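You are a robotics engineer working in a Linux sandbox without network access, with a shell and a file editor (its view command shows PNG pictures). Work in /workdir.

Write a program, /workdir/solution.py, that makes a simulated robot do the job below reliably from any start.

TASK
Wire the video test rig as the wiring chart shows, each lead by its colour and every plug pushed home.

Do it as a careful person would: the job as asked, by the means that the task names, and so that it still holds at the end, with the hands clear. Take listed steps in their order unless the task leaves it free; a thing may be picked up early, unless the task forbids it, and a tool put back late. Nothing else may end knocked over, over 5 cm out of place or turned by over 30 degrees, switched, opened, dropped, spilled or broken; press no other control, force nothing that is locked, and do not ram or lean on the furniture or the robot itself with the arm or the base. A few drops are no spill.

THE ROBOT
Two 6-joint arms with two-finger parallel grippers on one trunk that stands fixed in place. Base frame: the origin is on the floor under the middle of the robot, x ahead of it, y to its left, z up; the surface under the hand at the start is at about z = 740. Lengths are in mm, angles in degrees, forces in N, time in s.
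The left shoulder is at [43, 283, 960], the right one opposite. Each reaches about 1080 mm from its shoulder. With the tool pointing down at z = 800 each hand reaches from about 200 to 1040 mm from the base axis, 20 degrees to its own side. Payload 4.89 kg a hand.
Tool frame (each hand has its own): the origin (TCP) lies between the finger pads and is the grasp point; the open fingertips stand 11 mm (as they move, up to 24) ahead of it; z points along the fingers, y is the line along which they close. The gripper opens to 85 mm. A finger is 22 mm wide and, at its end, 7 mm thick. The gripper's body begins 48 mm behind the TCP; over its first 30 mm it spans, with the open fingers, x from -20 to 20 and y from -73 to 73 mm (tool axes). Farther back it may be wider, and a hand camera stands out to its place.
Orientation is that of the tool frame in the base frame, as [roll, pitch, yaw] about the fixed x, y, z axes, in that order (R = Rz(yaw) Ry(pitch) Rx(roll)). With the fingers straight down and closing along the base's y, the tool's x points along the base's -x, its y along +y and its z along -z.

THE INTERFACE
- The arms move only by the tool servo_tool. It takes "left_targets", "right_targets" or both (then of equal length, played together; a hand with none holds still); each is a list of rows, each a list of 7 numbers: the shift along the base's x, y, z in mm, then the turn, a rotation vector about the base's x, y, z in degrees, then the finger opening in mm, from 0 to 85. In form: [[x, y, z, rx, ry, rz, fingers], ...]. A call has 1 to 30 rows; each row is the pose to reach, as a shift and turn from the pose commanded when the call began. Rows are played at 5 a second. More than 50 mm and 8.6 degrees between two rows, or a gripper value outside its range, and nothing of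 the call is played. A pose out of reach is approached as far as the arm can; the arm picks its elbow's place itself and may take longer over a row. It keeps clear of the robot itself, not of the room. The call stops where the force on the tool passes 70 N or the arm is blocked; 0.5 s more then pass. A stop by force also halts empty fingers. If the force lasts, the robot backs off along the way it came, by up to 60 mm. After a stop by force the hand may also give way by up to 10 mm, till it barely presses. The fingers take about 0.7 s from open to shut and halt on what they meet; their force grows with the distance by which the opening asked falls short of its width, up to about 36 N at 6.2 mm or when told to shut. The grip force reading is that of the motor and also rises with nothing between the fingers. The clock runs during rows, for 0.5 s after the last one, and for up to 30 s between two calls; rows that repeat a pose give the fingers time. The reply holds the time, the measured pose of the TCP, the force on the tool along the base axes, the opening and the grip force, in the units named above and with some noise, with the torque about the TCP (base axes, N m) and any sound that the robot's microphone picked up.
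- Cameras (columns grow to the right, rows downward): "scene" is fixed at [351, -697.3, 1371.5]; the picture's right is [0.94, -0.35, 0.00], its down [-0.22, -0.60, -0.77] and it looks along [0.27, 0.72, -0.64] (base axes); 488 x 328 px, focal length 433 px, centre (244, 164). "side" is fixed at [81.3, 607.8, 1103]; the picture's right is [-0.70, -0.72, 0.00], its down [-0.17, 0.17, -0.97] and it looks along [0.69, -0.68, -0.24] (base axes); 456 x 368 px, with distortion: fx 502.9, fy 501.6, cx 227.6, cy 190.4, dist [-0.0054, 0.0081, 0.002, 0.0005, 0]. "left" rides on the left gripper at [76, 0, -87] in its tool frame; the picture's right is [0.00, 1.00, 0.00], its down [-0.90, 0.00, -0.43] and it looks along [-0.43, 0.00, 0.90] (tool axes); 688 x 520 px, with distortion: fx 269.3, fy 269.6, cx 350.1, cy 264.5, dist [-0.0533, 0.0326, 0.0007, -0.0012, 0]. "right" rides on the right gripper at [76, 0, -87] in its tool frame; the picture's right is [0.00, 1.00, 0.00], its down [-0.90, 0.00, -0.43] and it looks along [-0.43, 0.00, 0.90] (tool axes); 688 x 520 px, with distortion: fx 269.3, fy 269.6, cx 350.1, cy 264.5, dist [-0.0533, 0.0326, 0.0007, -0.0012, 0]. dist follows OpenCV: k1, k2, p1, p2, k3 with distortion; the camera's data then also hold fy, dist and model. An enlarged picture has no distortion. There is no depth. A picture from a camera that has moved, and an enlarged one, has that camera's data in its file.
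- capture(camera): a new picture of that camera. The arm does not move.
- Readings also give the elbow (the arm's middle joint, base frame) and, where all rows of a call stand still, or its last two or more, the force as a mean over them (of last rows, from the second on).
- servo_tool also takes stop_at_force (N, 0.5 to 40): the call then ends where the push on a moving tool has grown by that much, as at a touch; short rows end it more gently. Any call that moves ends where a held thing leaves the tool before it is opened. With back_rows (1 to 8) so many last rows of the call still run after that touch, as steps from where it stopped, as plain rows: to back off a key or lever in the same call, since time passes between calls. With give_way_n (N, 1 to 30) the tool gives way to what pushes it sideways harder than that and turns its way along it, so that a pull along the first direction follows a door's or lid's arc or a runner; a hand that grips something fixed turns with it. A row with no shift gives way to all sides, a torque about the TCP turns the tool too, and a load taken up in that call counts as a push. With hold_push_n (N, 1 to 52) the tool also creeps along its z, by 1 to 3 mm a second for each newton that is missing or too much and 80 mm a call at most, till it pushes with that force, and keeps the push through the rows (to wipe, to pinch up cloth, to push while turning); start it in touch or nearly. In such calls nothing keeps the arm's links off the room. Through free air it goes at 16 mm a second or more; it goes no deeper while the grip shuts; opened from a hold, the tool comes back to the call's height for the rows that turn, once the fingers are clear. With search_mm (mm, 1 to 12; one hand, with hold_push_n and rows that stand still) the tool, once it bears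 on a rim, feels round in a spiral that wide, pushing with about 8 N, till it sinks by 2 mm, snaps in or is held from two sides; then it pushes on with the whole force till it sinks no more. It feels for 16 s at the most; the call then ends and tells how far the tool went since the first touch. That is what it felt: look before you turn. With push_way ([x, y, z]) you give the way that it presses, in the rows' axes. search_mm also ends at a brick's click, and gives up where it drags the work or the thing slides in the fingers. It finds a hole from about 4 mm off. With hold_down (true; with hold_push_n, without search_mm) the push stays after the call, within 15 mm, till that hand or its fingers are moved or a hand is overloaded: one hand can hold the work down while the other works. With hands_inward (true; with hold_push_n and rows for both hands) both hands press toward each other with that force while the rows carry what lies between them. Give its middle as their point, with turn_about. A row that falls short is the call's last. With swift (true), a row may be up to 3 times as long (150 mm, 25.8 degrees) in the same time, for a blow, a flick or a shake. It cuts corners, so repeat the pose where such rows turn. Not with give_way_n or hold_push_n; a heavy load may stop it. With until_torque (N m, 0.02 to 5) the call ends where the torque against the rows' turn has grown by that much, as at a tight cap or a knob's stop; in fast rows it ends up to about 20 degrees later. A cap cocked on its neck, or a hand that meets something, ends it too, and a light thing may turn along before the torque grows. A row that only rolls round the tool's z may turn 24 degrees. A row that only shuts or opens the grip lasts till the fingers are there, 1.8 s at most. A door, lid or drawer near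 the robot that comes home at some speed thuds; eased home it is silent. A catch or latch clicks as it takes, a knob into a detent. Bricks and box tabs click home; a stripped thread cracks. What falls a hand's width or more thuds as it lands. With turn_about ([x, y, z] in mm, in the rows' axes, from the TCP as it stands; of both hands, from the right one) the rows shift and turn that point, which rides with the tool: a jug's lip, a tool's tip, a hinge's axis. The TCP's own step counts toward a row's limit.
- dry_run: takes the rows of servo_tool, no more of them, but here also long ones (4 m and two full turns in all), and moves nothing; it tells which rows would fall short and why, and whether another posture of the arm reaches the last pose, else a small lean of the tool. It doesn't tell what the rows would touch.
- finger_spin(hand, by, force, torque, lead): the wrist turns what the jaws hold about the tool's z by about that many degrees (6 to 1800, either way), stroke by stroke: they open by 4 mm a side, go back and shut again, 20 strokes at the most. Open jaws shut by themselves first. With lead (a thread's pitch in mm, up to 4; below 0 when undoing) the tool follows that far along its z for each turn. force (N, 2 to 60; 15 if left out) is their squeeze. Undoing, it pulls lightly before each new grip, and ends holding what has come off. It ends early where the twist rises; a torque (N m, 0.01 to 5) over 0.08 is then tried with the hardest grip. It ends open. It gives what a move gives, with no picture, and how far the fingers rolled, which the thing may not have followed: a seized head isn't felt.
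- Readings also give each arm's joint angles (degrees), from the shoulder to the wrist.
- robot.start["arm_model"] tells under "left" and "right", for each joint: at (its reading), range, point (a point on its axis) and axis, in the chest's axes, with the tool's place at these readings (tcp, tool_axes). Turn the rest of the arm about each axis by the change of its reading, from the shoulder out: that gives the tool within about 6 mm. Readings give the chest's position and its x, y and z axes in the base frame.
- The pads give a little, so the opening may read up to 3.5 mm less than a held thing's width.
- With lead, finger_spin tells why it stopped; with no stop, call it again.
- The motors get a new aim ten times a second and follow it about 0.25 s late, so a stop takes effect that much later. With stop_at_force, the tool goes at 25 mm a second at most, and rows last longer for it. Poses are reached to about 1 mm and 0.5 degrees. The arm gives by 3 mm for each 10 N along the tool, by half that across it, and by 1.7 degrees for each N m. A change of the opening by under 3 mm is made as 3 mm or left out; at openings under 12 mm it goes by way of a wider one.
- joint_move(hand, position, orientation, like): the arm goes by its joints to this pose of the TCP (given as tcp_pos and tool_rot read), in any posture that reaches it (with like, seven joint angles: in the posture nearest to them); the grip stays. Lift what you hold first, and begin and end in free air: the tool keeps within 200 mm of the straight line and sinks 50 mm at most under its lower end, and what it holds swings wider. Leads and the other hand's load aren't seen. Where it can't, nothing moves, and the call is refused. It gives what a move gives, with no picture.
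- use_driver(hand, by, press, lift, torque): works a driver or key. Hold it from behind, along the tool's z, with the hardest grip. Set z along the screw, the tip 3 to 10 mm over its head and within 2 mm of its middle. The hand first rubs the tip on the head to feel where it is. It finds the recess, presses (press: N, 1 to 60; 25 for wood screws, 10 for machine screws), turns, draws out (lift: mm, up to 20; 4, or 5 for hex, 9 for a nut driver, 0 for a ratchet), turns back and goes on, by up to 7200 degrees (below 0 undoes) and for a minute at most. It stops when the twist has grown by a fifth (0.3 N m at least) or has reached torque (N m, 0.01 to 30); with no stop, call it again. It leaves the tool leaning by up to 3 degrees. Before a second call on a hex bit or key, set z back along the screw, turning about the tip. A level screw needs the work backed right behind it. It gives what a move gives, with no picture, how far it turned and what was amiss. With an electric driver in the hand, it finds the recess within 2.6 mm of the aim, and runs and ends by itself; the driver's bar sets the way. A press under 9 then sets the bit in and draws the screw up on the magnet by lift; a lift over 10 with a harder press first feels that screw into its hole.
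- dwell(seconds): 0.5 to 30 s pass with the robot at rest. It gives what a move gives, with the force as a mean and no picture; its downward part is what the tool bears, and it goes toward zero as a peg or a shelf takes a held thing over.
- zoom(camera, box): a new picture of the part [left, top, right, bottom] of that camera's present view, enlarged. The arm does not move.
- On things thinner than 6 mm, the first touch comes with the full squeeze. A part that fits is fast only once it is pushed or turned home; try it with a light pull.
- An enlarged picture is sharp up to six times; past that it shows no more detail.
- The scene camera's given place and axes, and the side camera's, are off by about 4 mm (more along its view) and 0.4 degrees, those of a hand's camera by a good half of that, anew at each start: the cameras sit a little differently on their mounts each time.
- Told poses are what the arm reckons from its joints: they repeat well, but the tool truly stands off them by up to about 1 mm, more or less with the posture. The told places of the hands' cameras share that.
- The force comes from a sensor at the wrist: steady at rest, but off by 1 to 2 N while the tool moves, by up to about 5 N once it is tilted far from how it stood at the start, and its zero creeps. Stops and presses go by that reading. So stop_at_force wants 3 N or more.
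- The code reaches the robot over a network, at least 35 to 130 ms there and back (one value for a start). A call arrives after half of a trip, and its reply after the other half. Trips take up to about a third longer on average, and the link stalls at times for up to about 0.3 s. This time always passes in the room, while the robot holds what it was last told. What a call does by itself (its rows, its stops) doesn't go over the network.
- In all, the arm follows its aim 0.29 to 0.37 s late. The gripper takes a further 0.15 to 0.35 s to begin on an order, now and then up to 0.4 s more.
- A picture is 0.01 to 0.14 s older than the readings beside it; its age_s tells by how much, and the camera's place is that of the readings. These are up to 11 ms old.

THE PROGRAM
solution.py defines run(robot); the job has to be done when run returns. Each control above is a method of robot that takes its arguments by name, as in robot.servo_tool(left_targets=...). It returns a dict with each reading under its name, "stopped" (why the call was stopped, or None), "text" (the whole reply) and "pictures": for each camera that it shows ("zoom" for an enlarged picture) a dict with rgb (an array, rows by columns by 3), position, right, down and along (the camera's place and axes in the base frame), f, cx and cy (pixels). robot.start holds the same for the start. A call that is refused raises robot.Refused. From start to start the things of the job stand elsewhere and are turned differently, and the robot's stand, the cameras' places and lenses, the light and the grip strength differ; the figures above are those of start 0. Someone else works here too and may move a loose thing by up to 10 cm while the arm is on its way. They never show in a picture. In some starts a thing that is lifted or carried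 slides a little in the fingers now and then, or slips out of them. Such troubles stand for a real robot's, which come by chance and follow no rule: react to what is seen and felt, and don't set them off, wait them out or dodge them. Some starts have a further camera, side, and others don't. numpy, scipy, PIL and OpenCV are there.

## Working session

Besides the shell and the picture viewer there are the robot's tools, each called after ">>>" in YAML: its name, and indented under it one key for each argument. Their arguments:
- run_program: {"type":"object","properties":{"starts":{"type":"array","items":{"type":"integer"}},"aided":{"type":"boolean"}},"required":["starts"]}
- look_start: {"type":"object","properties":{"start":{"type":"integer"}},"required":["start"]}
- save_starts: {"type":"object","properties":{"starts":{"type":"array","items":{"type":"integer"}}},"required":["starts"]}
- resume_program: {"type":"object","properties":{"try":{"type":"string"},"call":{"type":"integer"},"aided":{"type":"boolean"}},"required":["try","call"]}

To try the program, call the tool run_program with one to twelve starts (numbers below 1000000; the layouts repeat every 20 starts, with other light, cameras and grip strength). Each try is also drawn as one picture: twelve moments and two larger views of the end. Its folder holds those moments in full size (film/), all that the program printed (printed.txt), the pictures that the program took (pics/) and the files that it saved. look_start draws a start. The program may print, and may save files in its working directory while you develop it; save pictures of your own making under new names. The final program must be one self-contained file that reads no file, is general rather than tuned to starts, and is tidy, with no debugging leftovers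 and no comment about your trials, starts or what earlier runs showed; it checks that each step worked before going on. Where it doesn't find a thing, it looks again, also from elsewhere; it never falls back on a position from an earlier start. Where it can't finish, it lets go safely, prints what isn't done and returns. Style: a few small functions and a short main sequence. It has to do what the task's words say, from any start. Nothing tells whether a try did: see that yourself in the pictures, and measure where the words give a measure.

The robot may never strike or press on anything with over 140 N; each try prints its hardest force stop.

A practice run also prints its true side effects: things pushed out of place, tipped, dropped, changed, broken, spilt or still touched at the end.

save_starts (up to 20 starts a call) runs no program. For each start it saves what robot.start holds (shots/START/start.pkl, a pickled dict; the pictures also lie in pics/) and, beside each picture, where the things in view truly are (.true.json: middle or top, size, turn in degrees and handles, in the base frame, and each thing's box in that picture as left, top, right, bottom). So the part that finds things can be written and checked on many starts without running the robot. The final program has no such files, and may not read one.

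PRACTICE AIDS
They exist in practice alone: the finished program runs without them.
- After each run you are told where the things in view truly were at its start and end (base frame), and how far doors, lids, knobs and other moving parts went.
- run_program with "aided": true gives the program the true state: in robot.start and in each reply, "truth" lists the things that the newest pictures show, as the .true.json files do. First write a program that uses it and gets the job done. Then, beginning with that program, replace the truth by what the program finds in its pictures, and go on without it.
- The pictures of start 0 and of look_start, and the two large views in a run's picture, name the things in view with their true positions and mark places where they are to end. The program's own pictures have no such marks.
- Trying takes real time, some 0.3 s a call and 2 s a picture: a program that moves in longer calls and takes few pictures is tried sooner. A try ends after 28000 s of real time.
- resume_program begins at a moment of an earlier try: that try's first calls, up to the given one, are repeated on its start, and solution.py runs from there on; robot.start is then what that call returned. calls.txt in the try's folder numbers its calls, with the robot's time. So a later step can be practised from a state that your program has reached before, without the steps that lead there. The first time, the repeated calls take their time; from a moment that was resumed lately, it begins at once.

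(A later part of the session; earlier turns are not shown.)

```bash
cd /workdir; wc -l p?.py hook.py; cat mk.sh; cat p1.py
```

```text
  172 p1.py
   97 p2.py
  119 p3.py
  132 p4.py
  301 p5.py
  110 hook.py
  931 total
cd /workdir && cat p1.py p2.py p3.py p4.py p5.py hook.py | sed "s/^FAULTS=set()/FAULTS='$*'.split()/" > solution.py && python -c "import solution"
from dataclasses import dataclass
from itertools import combinations, product

import cv2
import numpy as np
from numpy.linalg import inv, norm
from scipy.spatial.transform import Rotation

HANDS = {"left": 1, "right": -1}      # and the sign of y on their side
UP = np.array([0.0, 0.0, 1.0])

# A plug's frame has its origin on the body's front face and x along the pin (mm).
PIN, BODY, RADIUS = 13.5, 30.0, 6.5
GRIP_AT = 17.0          # the fingers' middle, behind the front face
HOLE, RING = 2.1, 5.6    # radii of a socket's hole and of its bright ring
SOCKET_HEIGHT = 42.3    # above the mat
OPEN = 22.0             # finger opening that straddles one plug
TIP = 24.1              # fingertips ahead of the TCP at that opening
PITCH = 14              # the fingers point this much forward as they take a plug
STANDOFF = 18           # between pin and socket while both are measured
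HOME = 3                # a plug that stands out by less is home
APART = 210             # the least distance between the hands
TABLE = 745             # the table's height, roughly
HUES = {"red": (1, 12), "orange": (24, 11), "yellow": (46, 11),      # middle and half range (degrees)
        "green": (132, 22), "blue": (221, 18), "purple": (274, 26)}
COLOURS = [*HUES, "white"]


# ---------------------------------------------------------------- geometry

def frame(point=(0, 0, 0), yaw=0.0, lean=0.0, pitch=0.0):
    """Pose at a point, turned about z (yaw), then its own x (lean), then nose up (pitch)."""
    pose = np.eye(4)
    pose[:3, :3] = Rotation.from_euler("ZXY", [yaw, lean, -pitch], degrees=True).as_matrix()
    pose[:3, 3] = point
    return pose


def apply(pose, points):
    return np.asarray(points, float) @ pose[:3, :3].T + pose[:3, 3]


def grid(xs, ys):
    """Points of the xy plane: a row for each x, a column for each y."""
    return np.stack(np.meshgrid(xs, ys, [0.0], indexing="ij"), -1)[:, :, 0]


def distance(pose, other):
    return norm(pose[:3, 3] - other[:3, 3])


def across(rig, pose):
    """How far to the left a pose lies in the rig's frame."""
    return (inv(rig) @ pose)[1, 3]


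def yaw_of(pose):
    return np.degrees(np.arctan2(pose[1, 0], pose[0, 0]))


FINGERS_DOWN = np.diag([-1.0, 1.0, -1.0, 1.0])


def circle(x, radius, count=8):
    """Corners of a regular polygon round the x axis, with a flat side up."""
    angles = (np.arange(count) + 0.5) * 2 * np.pi / count
    reach = radius / np.cos(np.pi / count)
    return np.stack([np.full(count, x), reach * np.cos(angles), reach * np.sin(angles)], 1)


PLUG_BODY = np.vstack([circle(0, 5.5), circle(-1, RADIUS), circle(3 - BODY, RADIUS), circle(-BODY, 5.2)])
PLUG_TAIL = np.vstack([circle(-BODY, 3.9, 16), circle(-BODY - 10, 2.8, 16)])
PLUG_PIN = np.vstack([circle(0, 1.65, 16), circle(PIN - 1.7, 1.65, 16), circle(PIN, 0.9, 16)])


# ---------------------------------------------------------------- pictures

class View:
    """A picture and the place of its camera."""

    def __init__(self, picture, position):
        self.rgb = np.ascontiguousarray(picture["rgb"])
        self.position = position
        self.axes = np.array([picture["right"], picture["down"], picture["along"]])
        self.focal, self.centre = picture["f"], np.array([picture["cx"], picture["cy"]])

    def project(self, points):
        local = (points - self.position) @ self.axes.T
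        return self.centre + self.focal * local[..., :2] / np.maximum(local[..., 2:], 1.0)

    def flatten(self, pose, xs, ys):
        """The picture as laid onto the xy plane of a pose: a row for each x, a column for each y."""
        return sample(self.rgb, self.project(apply(pose, grid(xs, ys))))


def sample(image, pixels):
    return cv2.remap(image, pixels.astype(np.float32), None, cv2.INTER_LINEAR, borderMode=cv2.BORDER_REPLICATE)


def brightness(rgb):
    return np.log(rgb.mean(2, dtype=np.float32) + 12)


def ramp(values, zero, one):
    return np.clip((values - zero) / (one - zero), 0, 1)


def likeness(rgb, colour):
    """0 to 1 for each pixel: how much it looks like a lead of that colour."""
    hue, saturation, value = cv2.split(cv2.cvtColor(rgb.astype(np.float32) / 255, cv2.COLOR_RGB2HSV))
    if colour == "white":
        return ramp(saturation, 0.36, 0.2) * ramp(value, 0.42, 0.75)
    if colour == "mat":
        return ramp(abs(hue - 178), 30, 24) * ramp(saturation, 0.15, 0.25) * ramp(value, 0.1, 0.2)
    middle, reach = HUES[colour]
    off = np.abs((hue - middle + 180) % 360 - 180)
    return ramp(off, reach + 3, reach - 3) * ramp(saturation, 0.25, 0.48) * ramp(value, 0.12, 0.27)


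def outline(view, pose, solids):
    """Points on the joint outline of convex solids, and the outward normals there in the picture."""
    pixels = [view.project(apply(pose, solid)).astype(np.float32) for solid in solids]
    hulls = [cv2.convexHull(p, returnPoints=False)[:, 0] for p in pixels]
    points, normals = [], []
    for solid, flat, hull in zip(solids, pixels, hulls):
        others = [p[h] for p, h in zip(pixels, hulls) if p is not flat]
        for a, b in zip(hull, np.roll(hull, -1)):
            side = flat[b] - flat[a]
            count = int(np.ceil(norm(side) / 8))
            for t in (np.arange(count) + 0.5) / count:
                if all(cv2.pointPolygonTest(o, (flat[a] + t * side).tolist(), False) < 0 for o in others):
                    points.append(solid[a] + t * (solid[b] - solid[a]))
                    normals.append(np.array([side[1], -side[0]]) / norm(side))
    return np.array(points), np.array(normals)


def fit(sights, pose, spread, blur=1.6):
    """Shifts and turns a model till the images are brightest inside its edges against outside them.

    A sight is a view, an image made from it, and the model's edges there.
    spread is the doubt along and about the model's own axes (mm, degrees).
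    Returns the best pose and the mean contrast across the edges.
    """
    spread = np.array(spread, float) + 1e-6
    mean, cover = np.zeros(6), np.diag(spread ** 2)
    rng = np.random.default_rng(0)
    pixels_per_mm = sights[0][0].focal / norm(pose[:3, 3] - sights[0][0].position)
    for width in np.geomspace(blur * pixels_per_mm, 1.6, 14):
        tries = rng.multivariate_normal(mean, cover, 900)
        turns = Rotation.from_rotvec(tries[:, 3:], degrees=True).as_matrix()
        contrast = 0
        for view, image, (points, normals) in sights:
            pixels = view.project(apply(pose, points @ turns.transpose(0, 2, 1) + tries[:, None, :3]))
            soft = cv2.GaussianBlur(image, (0, 0), width / 1.5)
            step = sample(soft, pixels - width * normals) - sample(soft, pixels + width * normals)
            step = np.clip(step, -0.6, 0.6) if image.ndim == 2 else np.sqrt(norm(step, axis=2))
            contrast = contrast + step.mean(1) / len(sights)
        best = np.argsort(0.001 * ((tries / spread) ** 2).sum(1) - contrast)[:45]
        mean, cover = tries[best].mean(0), 2.0 * np.cov(tries[best].T)
    change = np.eye(4)
    change[:3, :3], change[:3, 3] = Rotation.from_rotvec(mean[3:], degrees=True).as_matrix(), mean[:3]
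    return pose @ change, contrast[best].mean()


def pad_offset(view, tool, gap):
    """How far the pads' light side faces appear off their true place in the tool frame."""
    faces = [np.array([[11, side * (gap / 2 + y), z] for y in (1.5, 6.5) for z in (-13.5, 24.0)])
             for side in (-1, 1)]
    points, normals = outline(view, tool, faces)
    clear = points[:, 2] < 11          # nearer the tips, the background borders on the faces
    seen, contrast = fit([(view, brightness(view.rgb), (points[clear], normals[clear]))], tool, (3, 3, 3, 0, 0, 0))
    return (inv(tool) @ seen)[:3, 3], contrast
```

```bash
cd /workdir; cat p2.py; cat p3.py
```

```text
# ---------------------------------------------------------------- the robot

class Arms:
    """Both hands: moves to absolute poses, and pictures from their calibrated cameras."""

    def __init__(self, robot):
        self.robot, self.reply, self.snaps = robot, robot.start, 0
        self.gap = dict.fromkeys(HANDS, OPEN)
        self.lens, self.mount, self.base = {}, {}, {}
        for hand in HANDS:
            picture, into_tool = robot.start["pictures"][hand], inv(self.pose(hand))
            self.mount[hand] = apply(into_tool, picture["position"])
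            axes = np.array([picture["right"], picture["down"], picture["along"]]) @ into_tool[:3, :3].T
            self.lens[hand] = axes, picture["f"], np.array([picture["cx"], picture["cy"]]), picture["rgb"].shape
            self.base[hand] = np.array(robot.start["arm_model"][hand]["point"][0])

    def pose(self, hand):
        pose = frame(self.reply[hand + "_tcp_pos"])
        pose[:3, :3] = Rotation.from_euler("xyz", self.reply[hand + "_tool_rot"], degrees=True).as_matrix()
        return pose

    def coordinates(self, hand, pose):
        """Position and angles of a tool pose, its yaw within the turn that the wrist allows."""
        yaw, lean, pitch = Rotation.from_matrix((pose @ FINGERS_DOWN)[:3, :3]).as_euler("ZXY", degrees=True)
        out = pose[:3, 3] - self.base[hand]
        middle = np.degrees(np.arctan2(out[1], out[0])) + np.copysign(12, self.base[hand][1])
        return np.array([*pose[:3, 3], middle + (yaw - middle + 180) % 360 - 180, lean, -pitch])

    def paths(self, goals, step, turn=8):
        """For each hand, equally many poses from where it is to its goal."""
        ends = {h: (self.coordinates(h, self.pose(h)), self.coordinates(h, g)) for h, g in goals.items()}
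        count = int(max(max(norm((b - a)[:3]) / step, np.abs(b - a)[3:].sum() / turn)
                        for a, b in ends.values())) + 1
        return {h: [frame(c[:3], *c[3:]) @ FINGERS_DOWN for c in np.linspace(a, b, count + 1)]
                for h, (a, b) in ends.items()}

    def rows(self, hand, path):
        """The later poses of a path as rows from its first."""
        turns = [Rotation.from_matrix(p[:3, :3] @ path[0][:3, :3].T).as_rotvec(degrees=True) for p in path]
        return [np.r_[p[:3, 3] - path[0][:3, 3], turn, self.gap[hand]].tolist() for p, turn in zip(path, turns)][1:]

    def servo(self, **arguments):
        """Plays rows, counts the snaps that were heard, and tells whether the call was stopped."""
        self.reply = self.robot.servo_tool(**arguments)
        self.snaps += "snap" in self.reply["text"]
        return bool(self.reply["stopped"])

    def move(self, goals, step=40, **options):
        """Moves the hands together, step mm a row at most. Tells whether that went without a stop."""
        paths = self.paths(goals, step)
        for first in range(0, len(next(iter(paths.values()))) - 1, 20):
            rows = {h + "_targets": self.rows(h, path[first:first + 21]) for h, path in paths.items()}
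            if self.servo(**{name: r + r[-1:] for name, r in rows.items()}, **options):
                return False
        return True

    def shift(self, hand, by, step=10, **options):
        """A straight move from the commanded pose. Tells whether it was stopped."""
        count = int(norm(by) / step) + 1
        rows = [np.r_[np.multiply(by, k / count), 0, 0, 0, self.gap[hand]].tolist() for k in range(1, count + 1)]
        return self.servo(**{hand + "_targets": rows + rows[-1:]}, **options)

    def grip(self, hand, gap):
        self.gap[hand] = gap
        self.servo(**{hand + "_targets": [[0, 0, 0, 0, 0, 0, gap]] * 3})

    def holds(self, hand):
        return self.gap[hand] == 0 and abs(self.reply[hand + "_finger_gap"] - 2 * RADIUS) < 2

    def reaches(self, hand, goal):
        path = self.paths({hand: goal}, 400, 60)[hand]
        return "short" not in self.robot.dry_run(**{hand + "_targets": self.rows(hand, path)})["text"]

    def look(self, hand, point, width):
        """An enlarged picture round a point, width pixels of the full picture wide."""
        tool = self.pose(hand)
        axes, focal, centre, shape = self.lens[hand]
        local = axes @ (apply(inv(tool), point) - self.mount[hand])
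        half = np.array([width, width * shape[0] / shape[1]]) / 2
        middle = np.clip(centre + focal * local[:2] / local[2], half, np.array(shape[1::-1]) - half)
        box = np.r_[middle - half, middle + half].round().astype(int).tolist()
        picture = self.robot.zoom(camera=hand, box=box)["pictures"]["zoom"]
        return View(picture, apply(tool, self.mount[hand]))

    def calibrate(self, hand):
        """Corrects the camera's place on the hand from where it sees the finger pads."""
        tool = self.pose(hand)
        view = self.look(hand, apply(tool, (11, 0, 4)), 130)
        for _ in range(2):
            offset, contrast = pad_offset(view, tool, self.reply[hand + "_finger_gap"])
            if contrast < 0.2:
                return False
            self.mount[hand] = self.mount[hand] - offset
            view.position = apply(tool, self.mount[hand])
        return True


# ---------------------------------------------------------------- finding things

def distinct(finds, apart):
    """Of (score, pose) pairs, the best ones that lie apart from each other."""
    kept = []
    for score, pose in sorted(finds, key=lambda find: -find[0]):
        if all(distance(pose, other) > apart for _, other in kept):
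            kept.append((score, pose))
    return kept


def mat_area(view):
    """1 for the pixels within the mat's outline, else 0."""
    bare = cv2.morphologyEx((likeness(view.rgb, "mat") > 0.5).astype(np.uint8), cv2.MORPH_OPEN, np.ones((5, 5)))
    patches = cv2.findContours(bare, cv2.RETR_EXTERNAL, cv2.CHAIN_APPROX_SIMPLE)[0]
    patches = [p for p in patches if cv2.contourArea(p) > 0.01 * bare.size]
    return cv2.fillConvexPoly(bare * 0, cv2.convexHull(np.vstack(patches)), 1) if patches else bare


# Round a plug's middle, seen from above: its two flanks, its tail, and the free room beside and before it.
ZONES = np.array([grid(np.linspace(*xs, 7), ys).reshape(-1, 3) for xs, ys in (
    ((-13, 13), (3.2, 5.2)), ((-13, 13), (-3.2, -5.2)), ((-26, -17), (-2, 2)),
    ((-13, 13), (10, 13)), ((-13, 13), (-10, -13)), ((18, 25), (-3.5, 3.5)))])


def find_plugs(view, mat, colour, xs, ys):
    """Scores and middles of the plugs of a colour that lie within xs and ys of the mat's frame."""
    image = likeness(view.rgb, colour) * mat_area(view)
    spots = apply(mat, grid(np.arange(*xs, 1.5), np.arange(*ys, 1.5)) + UP * RADIUS)
    spots = spots[sample(cv2.blur(image, (5, 5)), view.project(spots)) > 0.6][:30000]
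    finds = []
    for yaw in range(0, 360, 10) if len(spots) else ():
        pixels = view.project(spots[:, None] + apply(frame(yaw=yaw), ZONES.reshape(-1, 3)))
        left, right, tail, *room = sample(image, pixels).reshape(len(spots), len(ZONES), -1).mean(2).T
        scores = np.minimum(left, right) * (0.7 + 0.3 * tail) - 0.5 * np.max(room, 0)
        finds += [(score, frame(spot, yaw)) for score, spot in zip(scores[scores > 0.5], spots[scores > 0.5])]
    return distinct(finds, 28)


def fit_plug(views, colour, pose, spread):
    """The pose of a plug refined by its outline, and how clearly that shows."""
    sights = [(view, likeness(view.rgb, colour), outline(view, pose, [PLUG_BODY, PLUG_TAIL])) for view in views]
    return fit(sights, pose, spread)


def fit_loose(views, colour, middle):
    """The same for a plug that may rest on other leads, from its middle as the first view has it on the mat."""
    ray = views[0].position - middle[:3, 3]
    guesses = [frame(height * ray / ray[2]) @ middle @ frame((BODY / 2, 0, 0)) for height in (0, 12, 24, 36)]
    pose, _ = max((fit_plug(views, colour, guess, (2, 2, 4, 0, 10, 6)) for guess in guesses), key=lambda f: f[1])
    return fit_plug(views, colour, pose, (1, 1, 2, 0, 4, 2))


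def fit_held(view, colour, pose):
    """The same for a plug between the pads, which may have slid or tipped: by its colour, then by its edges."""
    def refine(image, start, groups, spread, blur):
        points, normals = (np.vstack(parts) for parts in zip(*(outline(view, start, solids) for solids in groups)))
        free = (abs(points[:, 1]) < RADIUS - 0.1) | (points[:, 0] < 4 - BODY)     # the pads mirror the rest
        return fit([(view, image, (points[free], normals[free]))], start, spread, blur)

    def by_colour(slide, tip):
        start = pose @ frame((slide - GRIP_AT, 0, 0), pitch=tip) @ frame((GRIP_AT, 0, 0))
        return refine(likeness(view.rgb, colour), start, [[PLUG_BODY, PLUG_TAIL]], (4, 0.2, 0.5, 0, 3, 0), 1.6)

    best, contrast = by_colour(0, 0)
    if contrast < 0.3:
        best, contrast = max((by_colour(*guess) for guess in product((0, 8), range(-24, 25, 8))), key=lambda f: f[1])
    groups = [PLUG_BODY, PLUG_TAIL, PLUG_PIN], [PLUG_BODY[PLUG_BODY[:, 2] > RADIUS - 0.1]], [PLUG_BODY[-8:]]
    return refine(view.rgb / np.float32(255), best, groups, (1.5, 0.2, 1.0, 0, 2, 0.5), 0.6)[0], contrast


def find_sockets(view, rig, depths, ys):
    """Scores and poses of the empty sockets that face the robot, within depths and ys of the rig's frame."""
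    zs, ys = np.arange(-7, 7.1, 0.5), np.arange(*ys, 0.5)
    radius = np.hypot(*np.meshgrid(zs, zs))
    pattern = cv2.GaussianBlur(((radius > HOLE) & (radius < RING)).astype(np.float32), (0, 0), 1)
    finds = []
    for depth in np.arange(*depths, 0.75):
        strip = brightness(view.flatten(rig @ frame((depth, 0, SOCKET_HEIGHT), pitch=90), zs, ys))
        scores = cv2.matchTemplate(strip, pattern, cv2.TM_CCOEFF_NORMED, mask=(radius < RING + 1).astype(np.float32))[0]
        finds += [(score, rig @ frame((depth, y + 7, SOCKET_HEIGHT))) for score, y in zip(scores, ys) if 0.62 < score < 1]
    return distinct(finds, 28)


def fit_socket(view, pose, spread):
    """The pose of a socket refined by its ring and hole, and how clearly they show."""
    (ring, outward), (hole, inward) = (outline(view, pose, [circle(0, r, 16)]) for r in (RING, HOLE))
    edges = np.vstack([ring, hole]), np.vstack([outward, -inward])
    return fit([(view, brightness(view.rgb), edges)], pose, spread)


def chart_dots(view):
    """Columns and hues of the chart's row of coloured dots, from left to right, or None."""
    balanced = (cv2.blur(view.rgb, (3, 3)) / np.median(view.rgb, (0, 1))).astype(np.float32)
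    chroma, hue = np.ptp(balanced, axis=2), (cv2.cvtColor(balanced, cv2.COLOR_RGB2HSV)[..., 0] + 30) % 360
    for least, size in product((0.2, 0.14), (9, 7, 11)):
        disc = cv2.getStructuringElement(cv2.MORPH_ELLIPSE, (size, size))
        strong = (chroma > np.maximum(least, cv2.dilate(chroma, disc) / 2)).astype(np.uint8)
        boxes, middles = cv2.connectedComponentsWithStats(cv2.morphologyEx(strong, cv2.MORPH_OPEN, disc))[2:]
        dots = middles[boxes[:, 2:4].max(1) < 2.4 * size].round().astype(int)
        dots = max((dots[abs(dots[:, 1] - v) < size] for _, v in dots), key=len, default=[])
        if len(dots) == 2 * len(HUES):
            us, vs = dots[np.argsort(-dots[:, 0])].T
            if np.diff(np.sort(hue[vs, us]))[::2].max() < 12:
                return us, hue[vs, us]
    return None


def read_chart(columns, hues, ys):
    """The colour that the chart gives to each socket, whose places ys run from left to right, or None."""
    colours = [COLOURS[rank // 2] for rank in np.argsort(np.argsort(hues))]
    # White dots hardly show on the paper: they are the two that the drawing, made to scale, leaves over.
    misfit, white = min((np.polyfit(columns, np.delete(ys, pair), 1, full=True)[1][0], pair)
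                        for pair in combinations(range(len(ys)), 2))
    for place in white:
        colours.insert(place, "white")
    return colours if misfit < len(columns) * 6 ** 2 else None
```

```bash
cd /workdir; cat p4.py; cat hook.py
```

```text
# ---------------------------------------------------------------- the survey
# The rig's frame lies on the mat below the row of sockets, with x into the boxes and y to the left.

class Failure(Exception):
    """A step that the job can't do without has not worked."""


@dataclass
class Socket:
    pose: np.ndarray
    colour: str
    filled: bool = False


def look_both(arms, rig, place, pitch, aim):
    """Pictures from both hands, held at a place left of the rig's middle and at its mirror image."""
    arms.move({hand: rig @ frame(np.multiply(place, (1, side, 1)), pitch=pitch) @ FINGERS_DOWN
               for hand, side in HANDS.items()})
    return [arms.look(hand, apply(rig, np.multiply(aim, (1, side, 1))), 410) for hand, side in HANDS.items()]


def feel_mat(arms, rig, view):
    """The mat's height, by a light touch on its barest place."""
    xs, ys = np.arange(-200, -40), np.arange(0, 320)
    bare = np.pad(likeness(view.flatten(rig, xs, ys), "mat") > 0.5, 1).astype(np.uint8)
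    i, j = np.unravel_index(cv2.distanceTransform(bare, cv2.DIST_L2, 5).argmax(), bare.shape)
    arms.move({"left": rig @ frame((xs[i - 1], ys[j - 1], TIP + 45)) @ FINGERS_DOWN})
    if not any(arms.shift("left", -40 * UP, 2, stop_at_force=4) for _ in range(3)):
        raise Failure("the mat was not felt")
    height = arms.pose("left")[2, 3] - TIP
    arms.shift("left", 100 * UP, 40)
    return height


def find_mat(arms):
    """A first frame for the rig: on the mat, at the middle of the hindmost lead."""
    table = frame((0, 0, TABLE))
    for x, y in (640, 200), (540, 300), (740, 160):
        views = look_both(arms, table, (x, y, 460), 5, (x + 40, y - 30, 0))
        if not all([arms.calibrate(hand) for hand in HANDS]):
            continue
        leads = [distinct([find for view in views for find in find_plugs(view, table, colour, (300, 1100), (-650, 650))
                           if find[0] > 0.85], 50) for colour in COLOURS]
        ends = np.array([[pose[:3, 3] for _, pose in lead] for lead in leads if len(lead) == 2])
        if len(ends) >= 4:
            along = ends[:, 0] - ends[:, 1]
            rig = frame(yaw=np.degrees(np.median(np.arctan(-along[:, 0] / along[:, 1]))))
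            middles = apply(inv(rig), ends.mean(1))
            rig = rig @ frame((middles[:, 0].max(), middles[:, 1].mean(), TABLE))
            rig[2, 3] = feel_mat(arms, rig, views[0])
            return rig
    raise Failure("the leads were not found")


def find_row(arms, mat):
    """The rig's frame and the poses of all sockets, from left to right."""
    finds = []
    for place in (-100, 170, 190), (-130, 230, 220), (-150, 120, 200):
        for view in look_both(arms, mat, place, 25, (10, place[1], SOCKET_HEIGHT)):
            finds += find_sockets(view, mat, (-60, 120), (-420, 420))
        points = np.array([pose[:3, 3] for _, pose in distinct(finds, 28)[:2 * len(COLOURS)]])
        if len(points) == 2 * len(COLOURS):
            x, y, _ = apply(inv(mat), points).T
            slope, depth = np.polyfit(y, x, 1)
            middle = (y.max() + y.min()) / 2
            rig = mat @ frame((depth + slope * middle, middle, 0), -np.degrees(np.arctan(slope)))
            return rig, [frame(point, yaw_of(rig)) for point in points[np.argsort(-y)]]
    raise Failure("not all sockets were found")


def survey(arms):
    """The rig's frame, and its sockets with the colours that the chart gives them."""
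    rig, poses = find_row(arms, find_mat(arms))
    for x, z in (-150, 330), (-200, 380), (-130, 280):
        arms.move({"left": rig @ frame((x, 30, z), pitch=62) @ FINGERS_DOWN,
                   "right": rig @ frame((-150, -280, 250)) @ FINGERS_DOWN})
        dots = chart_dots(arms.look("left", apply(rig, (200, 30, 260)), 330))
        colours = dots and read_chart(*dots, [across(rig, pose) for pose in poses])
        if colours:
            return rig, [Socket(pose, colour) for pose, colour in zip(poses, colours)]
    raise Failure("the chart could not be read")


def overviews(arms, rig):
    """Pictures of the mat and the sockets from both hands, from one pair of places after another."""
    for place in (-80, 190, 250), (-60, 260, 300), (-170, 120, 300):
        yield look_both(arms, rig, place, -5, (-140, place[1], 0))


def find_loose(arms, rig, colours, count):
    """For each of the colours, the middles of up to count loose plugs, from left to right."""
    finds = dict.fromkeys(colours, [])
    for views in overviews(arms, rig):
        for colour, view in product(colours, views):
            more = find_plugs(view, rig, colour, (-330, -14), (-420, 420))
            finds[colour] = distinct(finds[colour] + more, 28)[:count]
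        if all(len(best) == count and best[-1][0] > 0.65 for best in finds.values()):
            break
    return {colour: sorted((pose for _, pose in best), key=lambda pose: -across(rig, pose))
            for colour, best in finds.items()}


def wiring_order(arms, rig, sockets):
    """The colours so ordered that no plugged lead loops round a loose plug; else the hindmost comes first."""
    loose = find_loose(arms, rig, COLOURS, 2)

    def cost(colour):
        left, right = (across(rig, socket.pose) for socket in sockets if socket.colour == colour)
        ys = np.array([across(rig, plug) for other in loose if other != colour for plug in loose[other]])
        covered = np.maximum(np.minimum(left - ys, ys - right) + 30, 0).sum()
        return covered - 0.01 * sum((inv(rig) @ plug)[0, 3] for plug in loose[colour])

    while loose:
        colour = min(loose, key=cost)
        del loose[colour]
        yield colour


def inspect(arms, rig, sockets):
    """For each socket, how far its plug is seen to stand short of home; infinite where none is seen."""
    gaps = np.full(len(sockets), np.inf)
    for views in overviews(arms, rig):
        for (k, socket), view in product(enumerate(sockets), views):
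            if abs(across(rig, socket.pose) - across(rig, frame(view.position))) < 200:
                plug, contrast = fit_plug([view], socket.colour, socket.pose @ frame((-3, 0, 0)), (4, 2, 0, 0, 0, 0))
                if contrast > 0.25 and distance(plug, socket.pose) < PIN:
                    gaps[k] = min(gaps[k], -(inv(socket.pose) @ plug)[0, 3])
        if gaps.max() < HOME:
            break
    return gaps


# ---- debugging hooks (development only)
import pickle, time, sys, traceback
np.set_printoptions(precision=1,suppress=True,linewidth=200)
LOG=[]; CTX={}
def _now(): return CTX['arms'].reply['time'] if 'arms' in CTX else 0
TRACE=open('trace.txt','w') if __name__!='solution' else sys.stdout
def say(*a): print('%5.0f'%_now(),*a,file=TRACE,flush=True)
def _rel(p): return inv(CTX['rig'])@p if 'rig' in CTX else p
def _ang(p): y,l,q=Rotation.from_matrix(p[:3,:3]).as_euler('ZXY',degrees=True); return np.array([y,l,-q])
_init=Arms.__init__
def _i(self,robot): _init(self,robot); CTX['arms']=self
Arms.__init__=_i
_look=Arms.look
def _l(self,hand,point,width):
    zoom=self.robot.zoom; got={}
    class R:
        def zoom(_,**k): got.update(zoom(**k)); return got
    real=self.robot; self.robot=R()
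    try: v=_look(self,hand,point,width)
    finally: self.robot=real
    v.n=len(LOG)
    LOG.append(dict(who=sys._getframe(1).f_code.co_name,hand=hand,tool=self.pose(hand),gap=self.reply[hand+'_finger_gap'],point=np.array(point),t=self.reply['time'],
        jpg=cv2.imencode('.jpg',v.rgb,[1,95,cv2.IMWRITE_JPEG_SAMPLING_FACTOR,cv2.IMWRITE_JPEG_SAMPLING_FACTOR_444])[1],position=v.position.copy(),axes=v.axes,f=v.focal,c=v.centre,fits=[],truth=got.get('truth')))
    return v
Arms.look=_l
_servo=Arms.servo
def _s(self,**k):
    st=_servo(self,**k); r=self.reply; CTX['calls']=CTX.get('calls',0)+1
    f=sys._getframe(1); who=f.f_code.co_name
    while f.f_back and who in('_m','move','shift','grip','<genexpr>','<dictcomp>'): f=f.f_back; who=f.f_code.co_name
    hs=[h for h in HANDS if h+'_targets' in k]
    extra=[l[:200] for l in r['text'].split('\n') if not l.startswith(('left','right','chest','time')) and 'changed by as much' not in l and not l.startswith('stopped')]
    LOG.append(dict(who='servo',by=who,t=r['time'],tool={h:self.pose(h) for h in hs},F={h:r[h+'_ft_force'] for h in hs},stop=r['stopped'],extra=extra,gaps={h:r[h+'_finger_gap'] for h in hs},sf=k.get('stop_at_force')))
    big=max(norm(r[h+'_ft_force']) for h in hs)>7
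    if extra or big or (st and who!='feel_mat') or k.get('hold_push_n') or (k.get('stop_at_force') and who not in('feel_mat','carry')):
        say('  ',who,*['%s %s F%s g%.1f'%(h[0],_rel(self.pose(h))[:3,3] if who not in('enter','press_home','rock') else 'tip %s'%apply(inv(CTX['ring'])@self.pose(h)@CTX['held'],(PIN,0,0)),np.array(r[h+'_ft_force']),r[h+'_finger_gap']) for h in hs],('STOP' if 'the force on the tool' in r['stopped'] and k.get('stop_at_force') else 'STOP! '+r['stopped'][:75]) if st else '',*extra)
    return st
Arms.servo=_s
_move=Arms.move
def _m(self,goals,*a,**k):
    ok=_move(self,goals,*a,**k)
    if ok and max(distance(self.pose(h),g) for h,g in goals.items())>5: say('   MOVE SHORT in',sys._getframe(1).f_code.co_name,{h:(self.pose(h)-g)[:3,3] for h,g in goals.items()})
    if 'drop' in FAULTS and any(self.holds(h) for h in goals):
        f=sys._getframe(1)
        while f.f_code.co_name.startswith('<'): f=f.f_back
        who=f.f_code.co_name; CTX['leg']=CTX.get('leg',0)+1 if CTX.get('last')==who else 0; CTX['last']=who
        p={('carry',0):0.22}.get((who,CTX['leg']),0.05 if who in('carry','insert','line_up') and 'late' in FAULTS else 0)
        if RNG.random()<p:
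            h=RNG.choice([h for h in goals if self.holds(h)]); say('   FAULT drop',h,who,CTX['leg']); self.grip(h,30); self.grip(h,0)
    else: CTX['last']=None

    return ok
Arms.move=_m
_fp=fit_loose
def fit_loose(views,colour,pose):
    p,c=_fp(views,colour,pose); d=inv(pose)@p
    for view in views: LOG[view.n]['fits'].append(('plug',colour,pose,p,c))
    say('   #%d,%d plug %s c%.2f a%s at %s'%(views[0].n,views[1].n,colour,c,_ang(_rel(p)),_rel(p)[:3,3])); return p,c
_in=inspect
def inspect(arms,rig,sockets):
    g=_in(arms,rig,sockets); say('inspect',g,[int(s.filled) for s in sockets]); print('snapped',sum(s.filled for s in sockets),'max gap %.1f'%max(g)); return g
_fh=fit_held
def fit_held(view,colour,pose):
    p,c=_fh(view,colour,pose); d=inv(pose)@p
    LOG[view.n]['fits'].append(('plug',colour,pose,p,c)); CTX['held']=inv(LOG[view.n]['tool'])@p
    say('   #%d held %s c%.2f d%s a%s'%(view.n,colour,c,d[:3,3],_ang(d))); return p,c
_fs=fit_socket
def fit_socket(view,pose,spread):
    p,c=_fs(view,pose,spread); d=inv(pose)@p; CTX['ring']=p
    LOG[view.n]['fits'].append(('ring',None,pose,p,c))
    say('   #%d ring c%.2f d%s at %s'%(view.n,c,d[:3,3],_rel(p)[:3,3])); return p,c
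_sv=survey
def survey(arms):
    rig,sockets=_sv(arms); CTX['rig']=rig; CTX['sockets']=sockets
    say('rig',rig[:3,3],'%.1f'%yaw_of(rig),arms.mount,''.join(s.colour[0] for s in sockets)); say(np.array([_rel(s.pose)[:2,3] for s in sockets]).T)
    LOG.append(dict(who='rig',rig=rig,sockets=[(s.pose.copy(),s.colour) for s in sockets],mount=dict(arms.mount))); return rig,sockets
_gr=plan_grasp
def plan_grasp(rig,plug,solid,cords):
    r=_gr(rig,plug,solid,cords)
    say('   plan',*['%s %s clear %.1f cords %.1f |'%((inv(plug)@t)[:2,3],_ang(inv(plug)@t@FINGERS_DOWN)[1:],clearance(t,solid),clearance(t,cords)) for t in r[:2]]); return r
def _trace(name):
    f=globals()[name]
    def g(*a,**k):
        say(name,*[x for x in a if isinstance(x,str)],*[x.colour for x in a if isinstance(x,Socket)],*[x for x in a if isinstance(x,(int,np.integer))])
        r=f(*a,**k)
        if name in('pick','insert','carry') and (r is None or r is False): say('  ->',name,r)
        return r
    globals()[name]=g
for _n in('wire','take','pick','insert','carry','put_down'): _trace(_n)
FAULTS=set()
RNG=np.random.default_rng(1)
_lu=line_up
def line_up(arms,hand,held,socket,lean):
    held=_lu(arms,hand,held,socket,lean)
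    if held is not None and 'aim' in FAULTS and RNG.random()<0.5:
        if RNG.random()<0.2:
            a=RNG.uniform(0,7); r=RNG.uniform(1.5,3.5); off=frame((0,r*np.cos(a),r*np.sin(a))); say('   FAULT aim',off[:3,3])
        else:
            p=RNG.choice([-1,1])*RNG.uniform(5,11); off=frame((PIN,0,0))@frame(pitch=p)@frame((-PIN,0,0)); say('   FAULT pitch %.0f'%p)
        held=held@off; CTX['held']=held
    return held
_run=run
def run(robot):
    global RNG; RNG=np.random.default_rng(int(robot.start['pictures']['left']['rgb'].sum())%100000)
    try: _run(robot)
    except Exception: traceback.print_exc(file=sys.stdout)
    finally:
        say('END'); pickle.dump(LOG,open('log.pkl','wb'))
```

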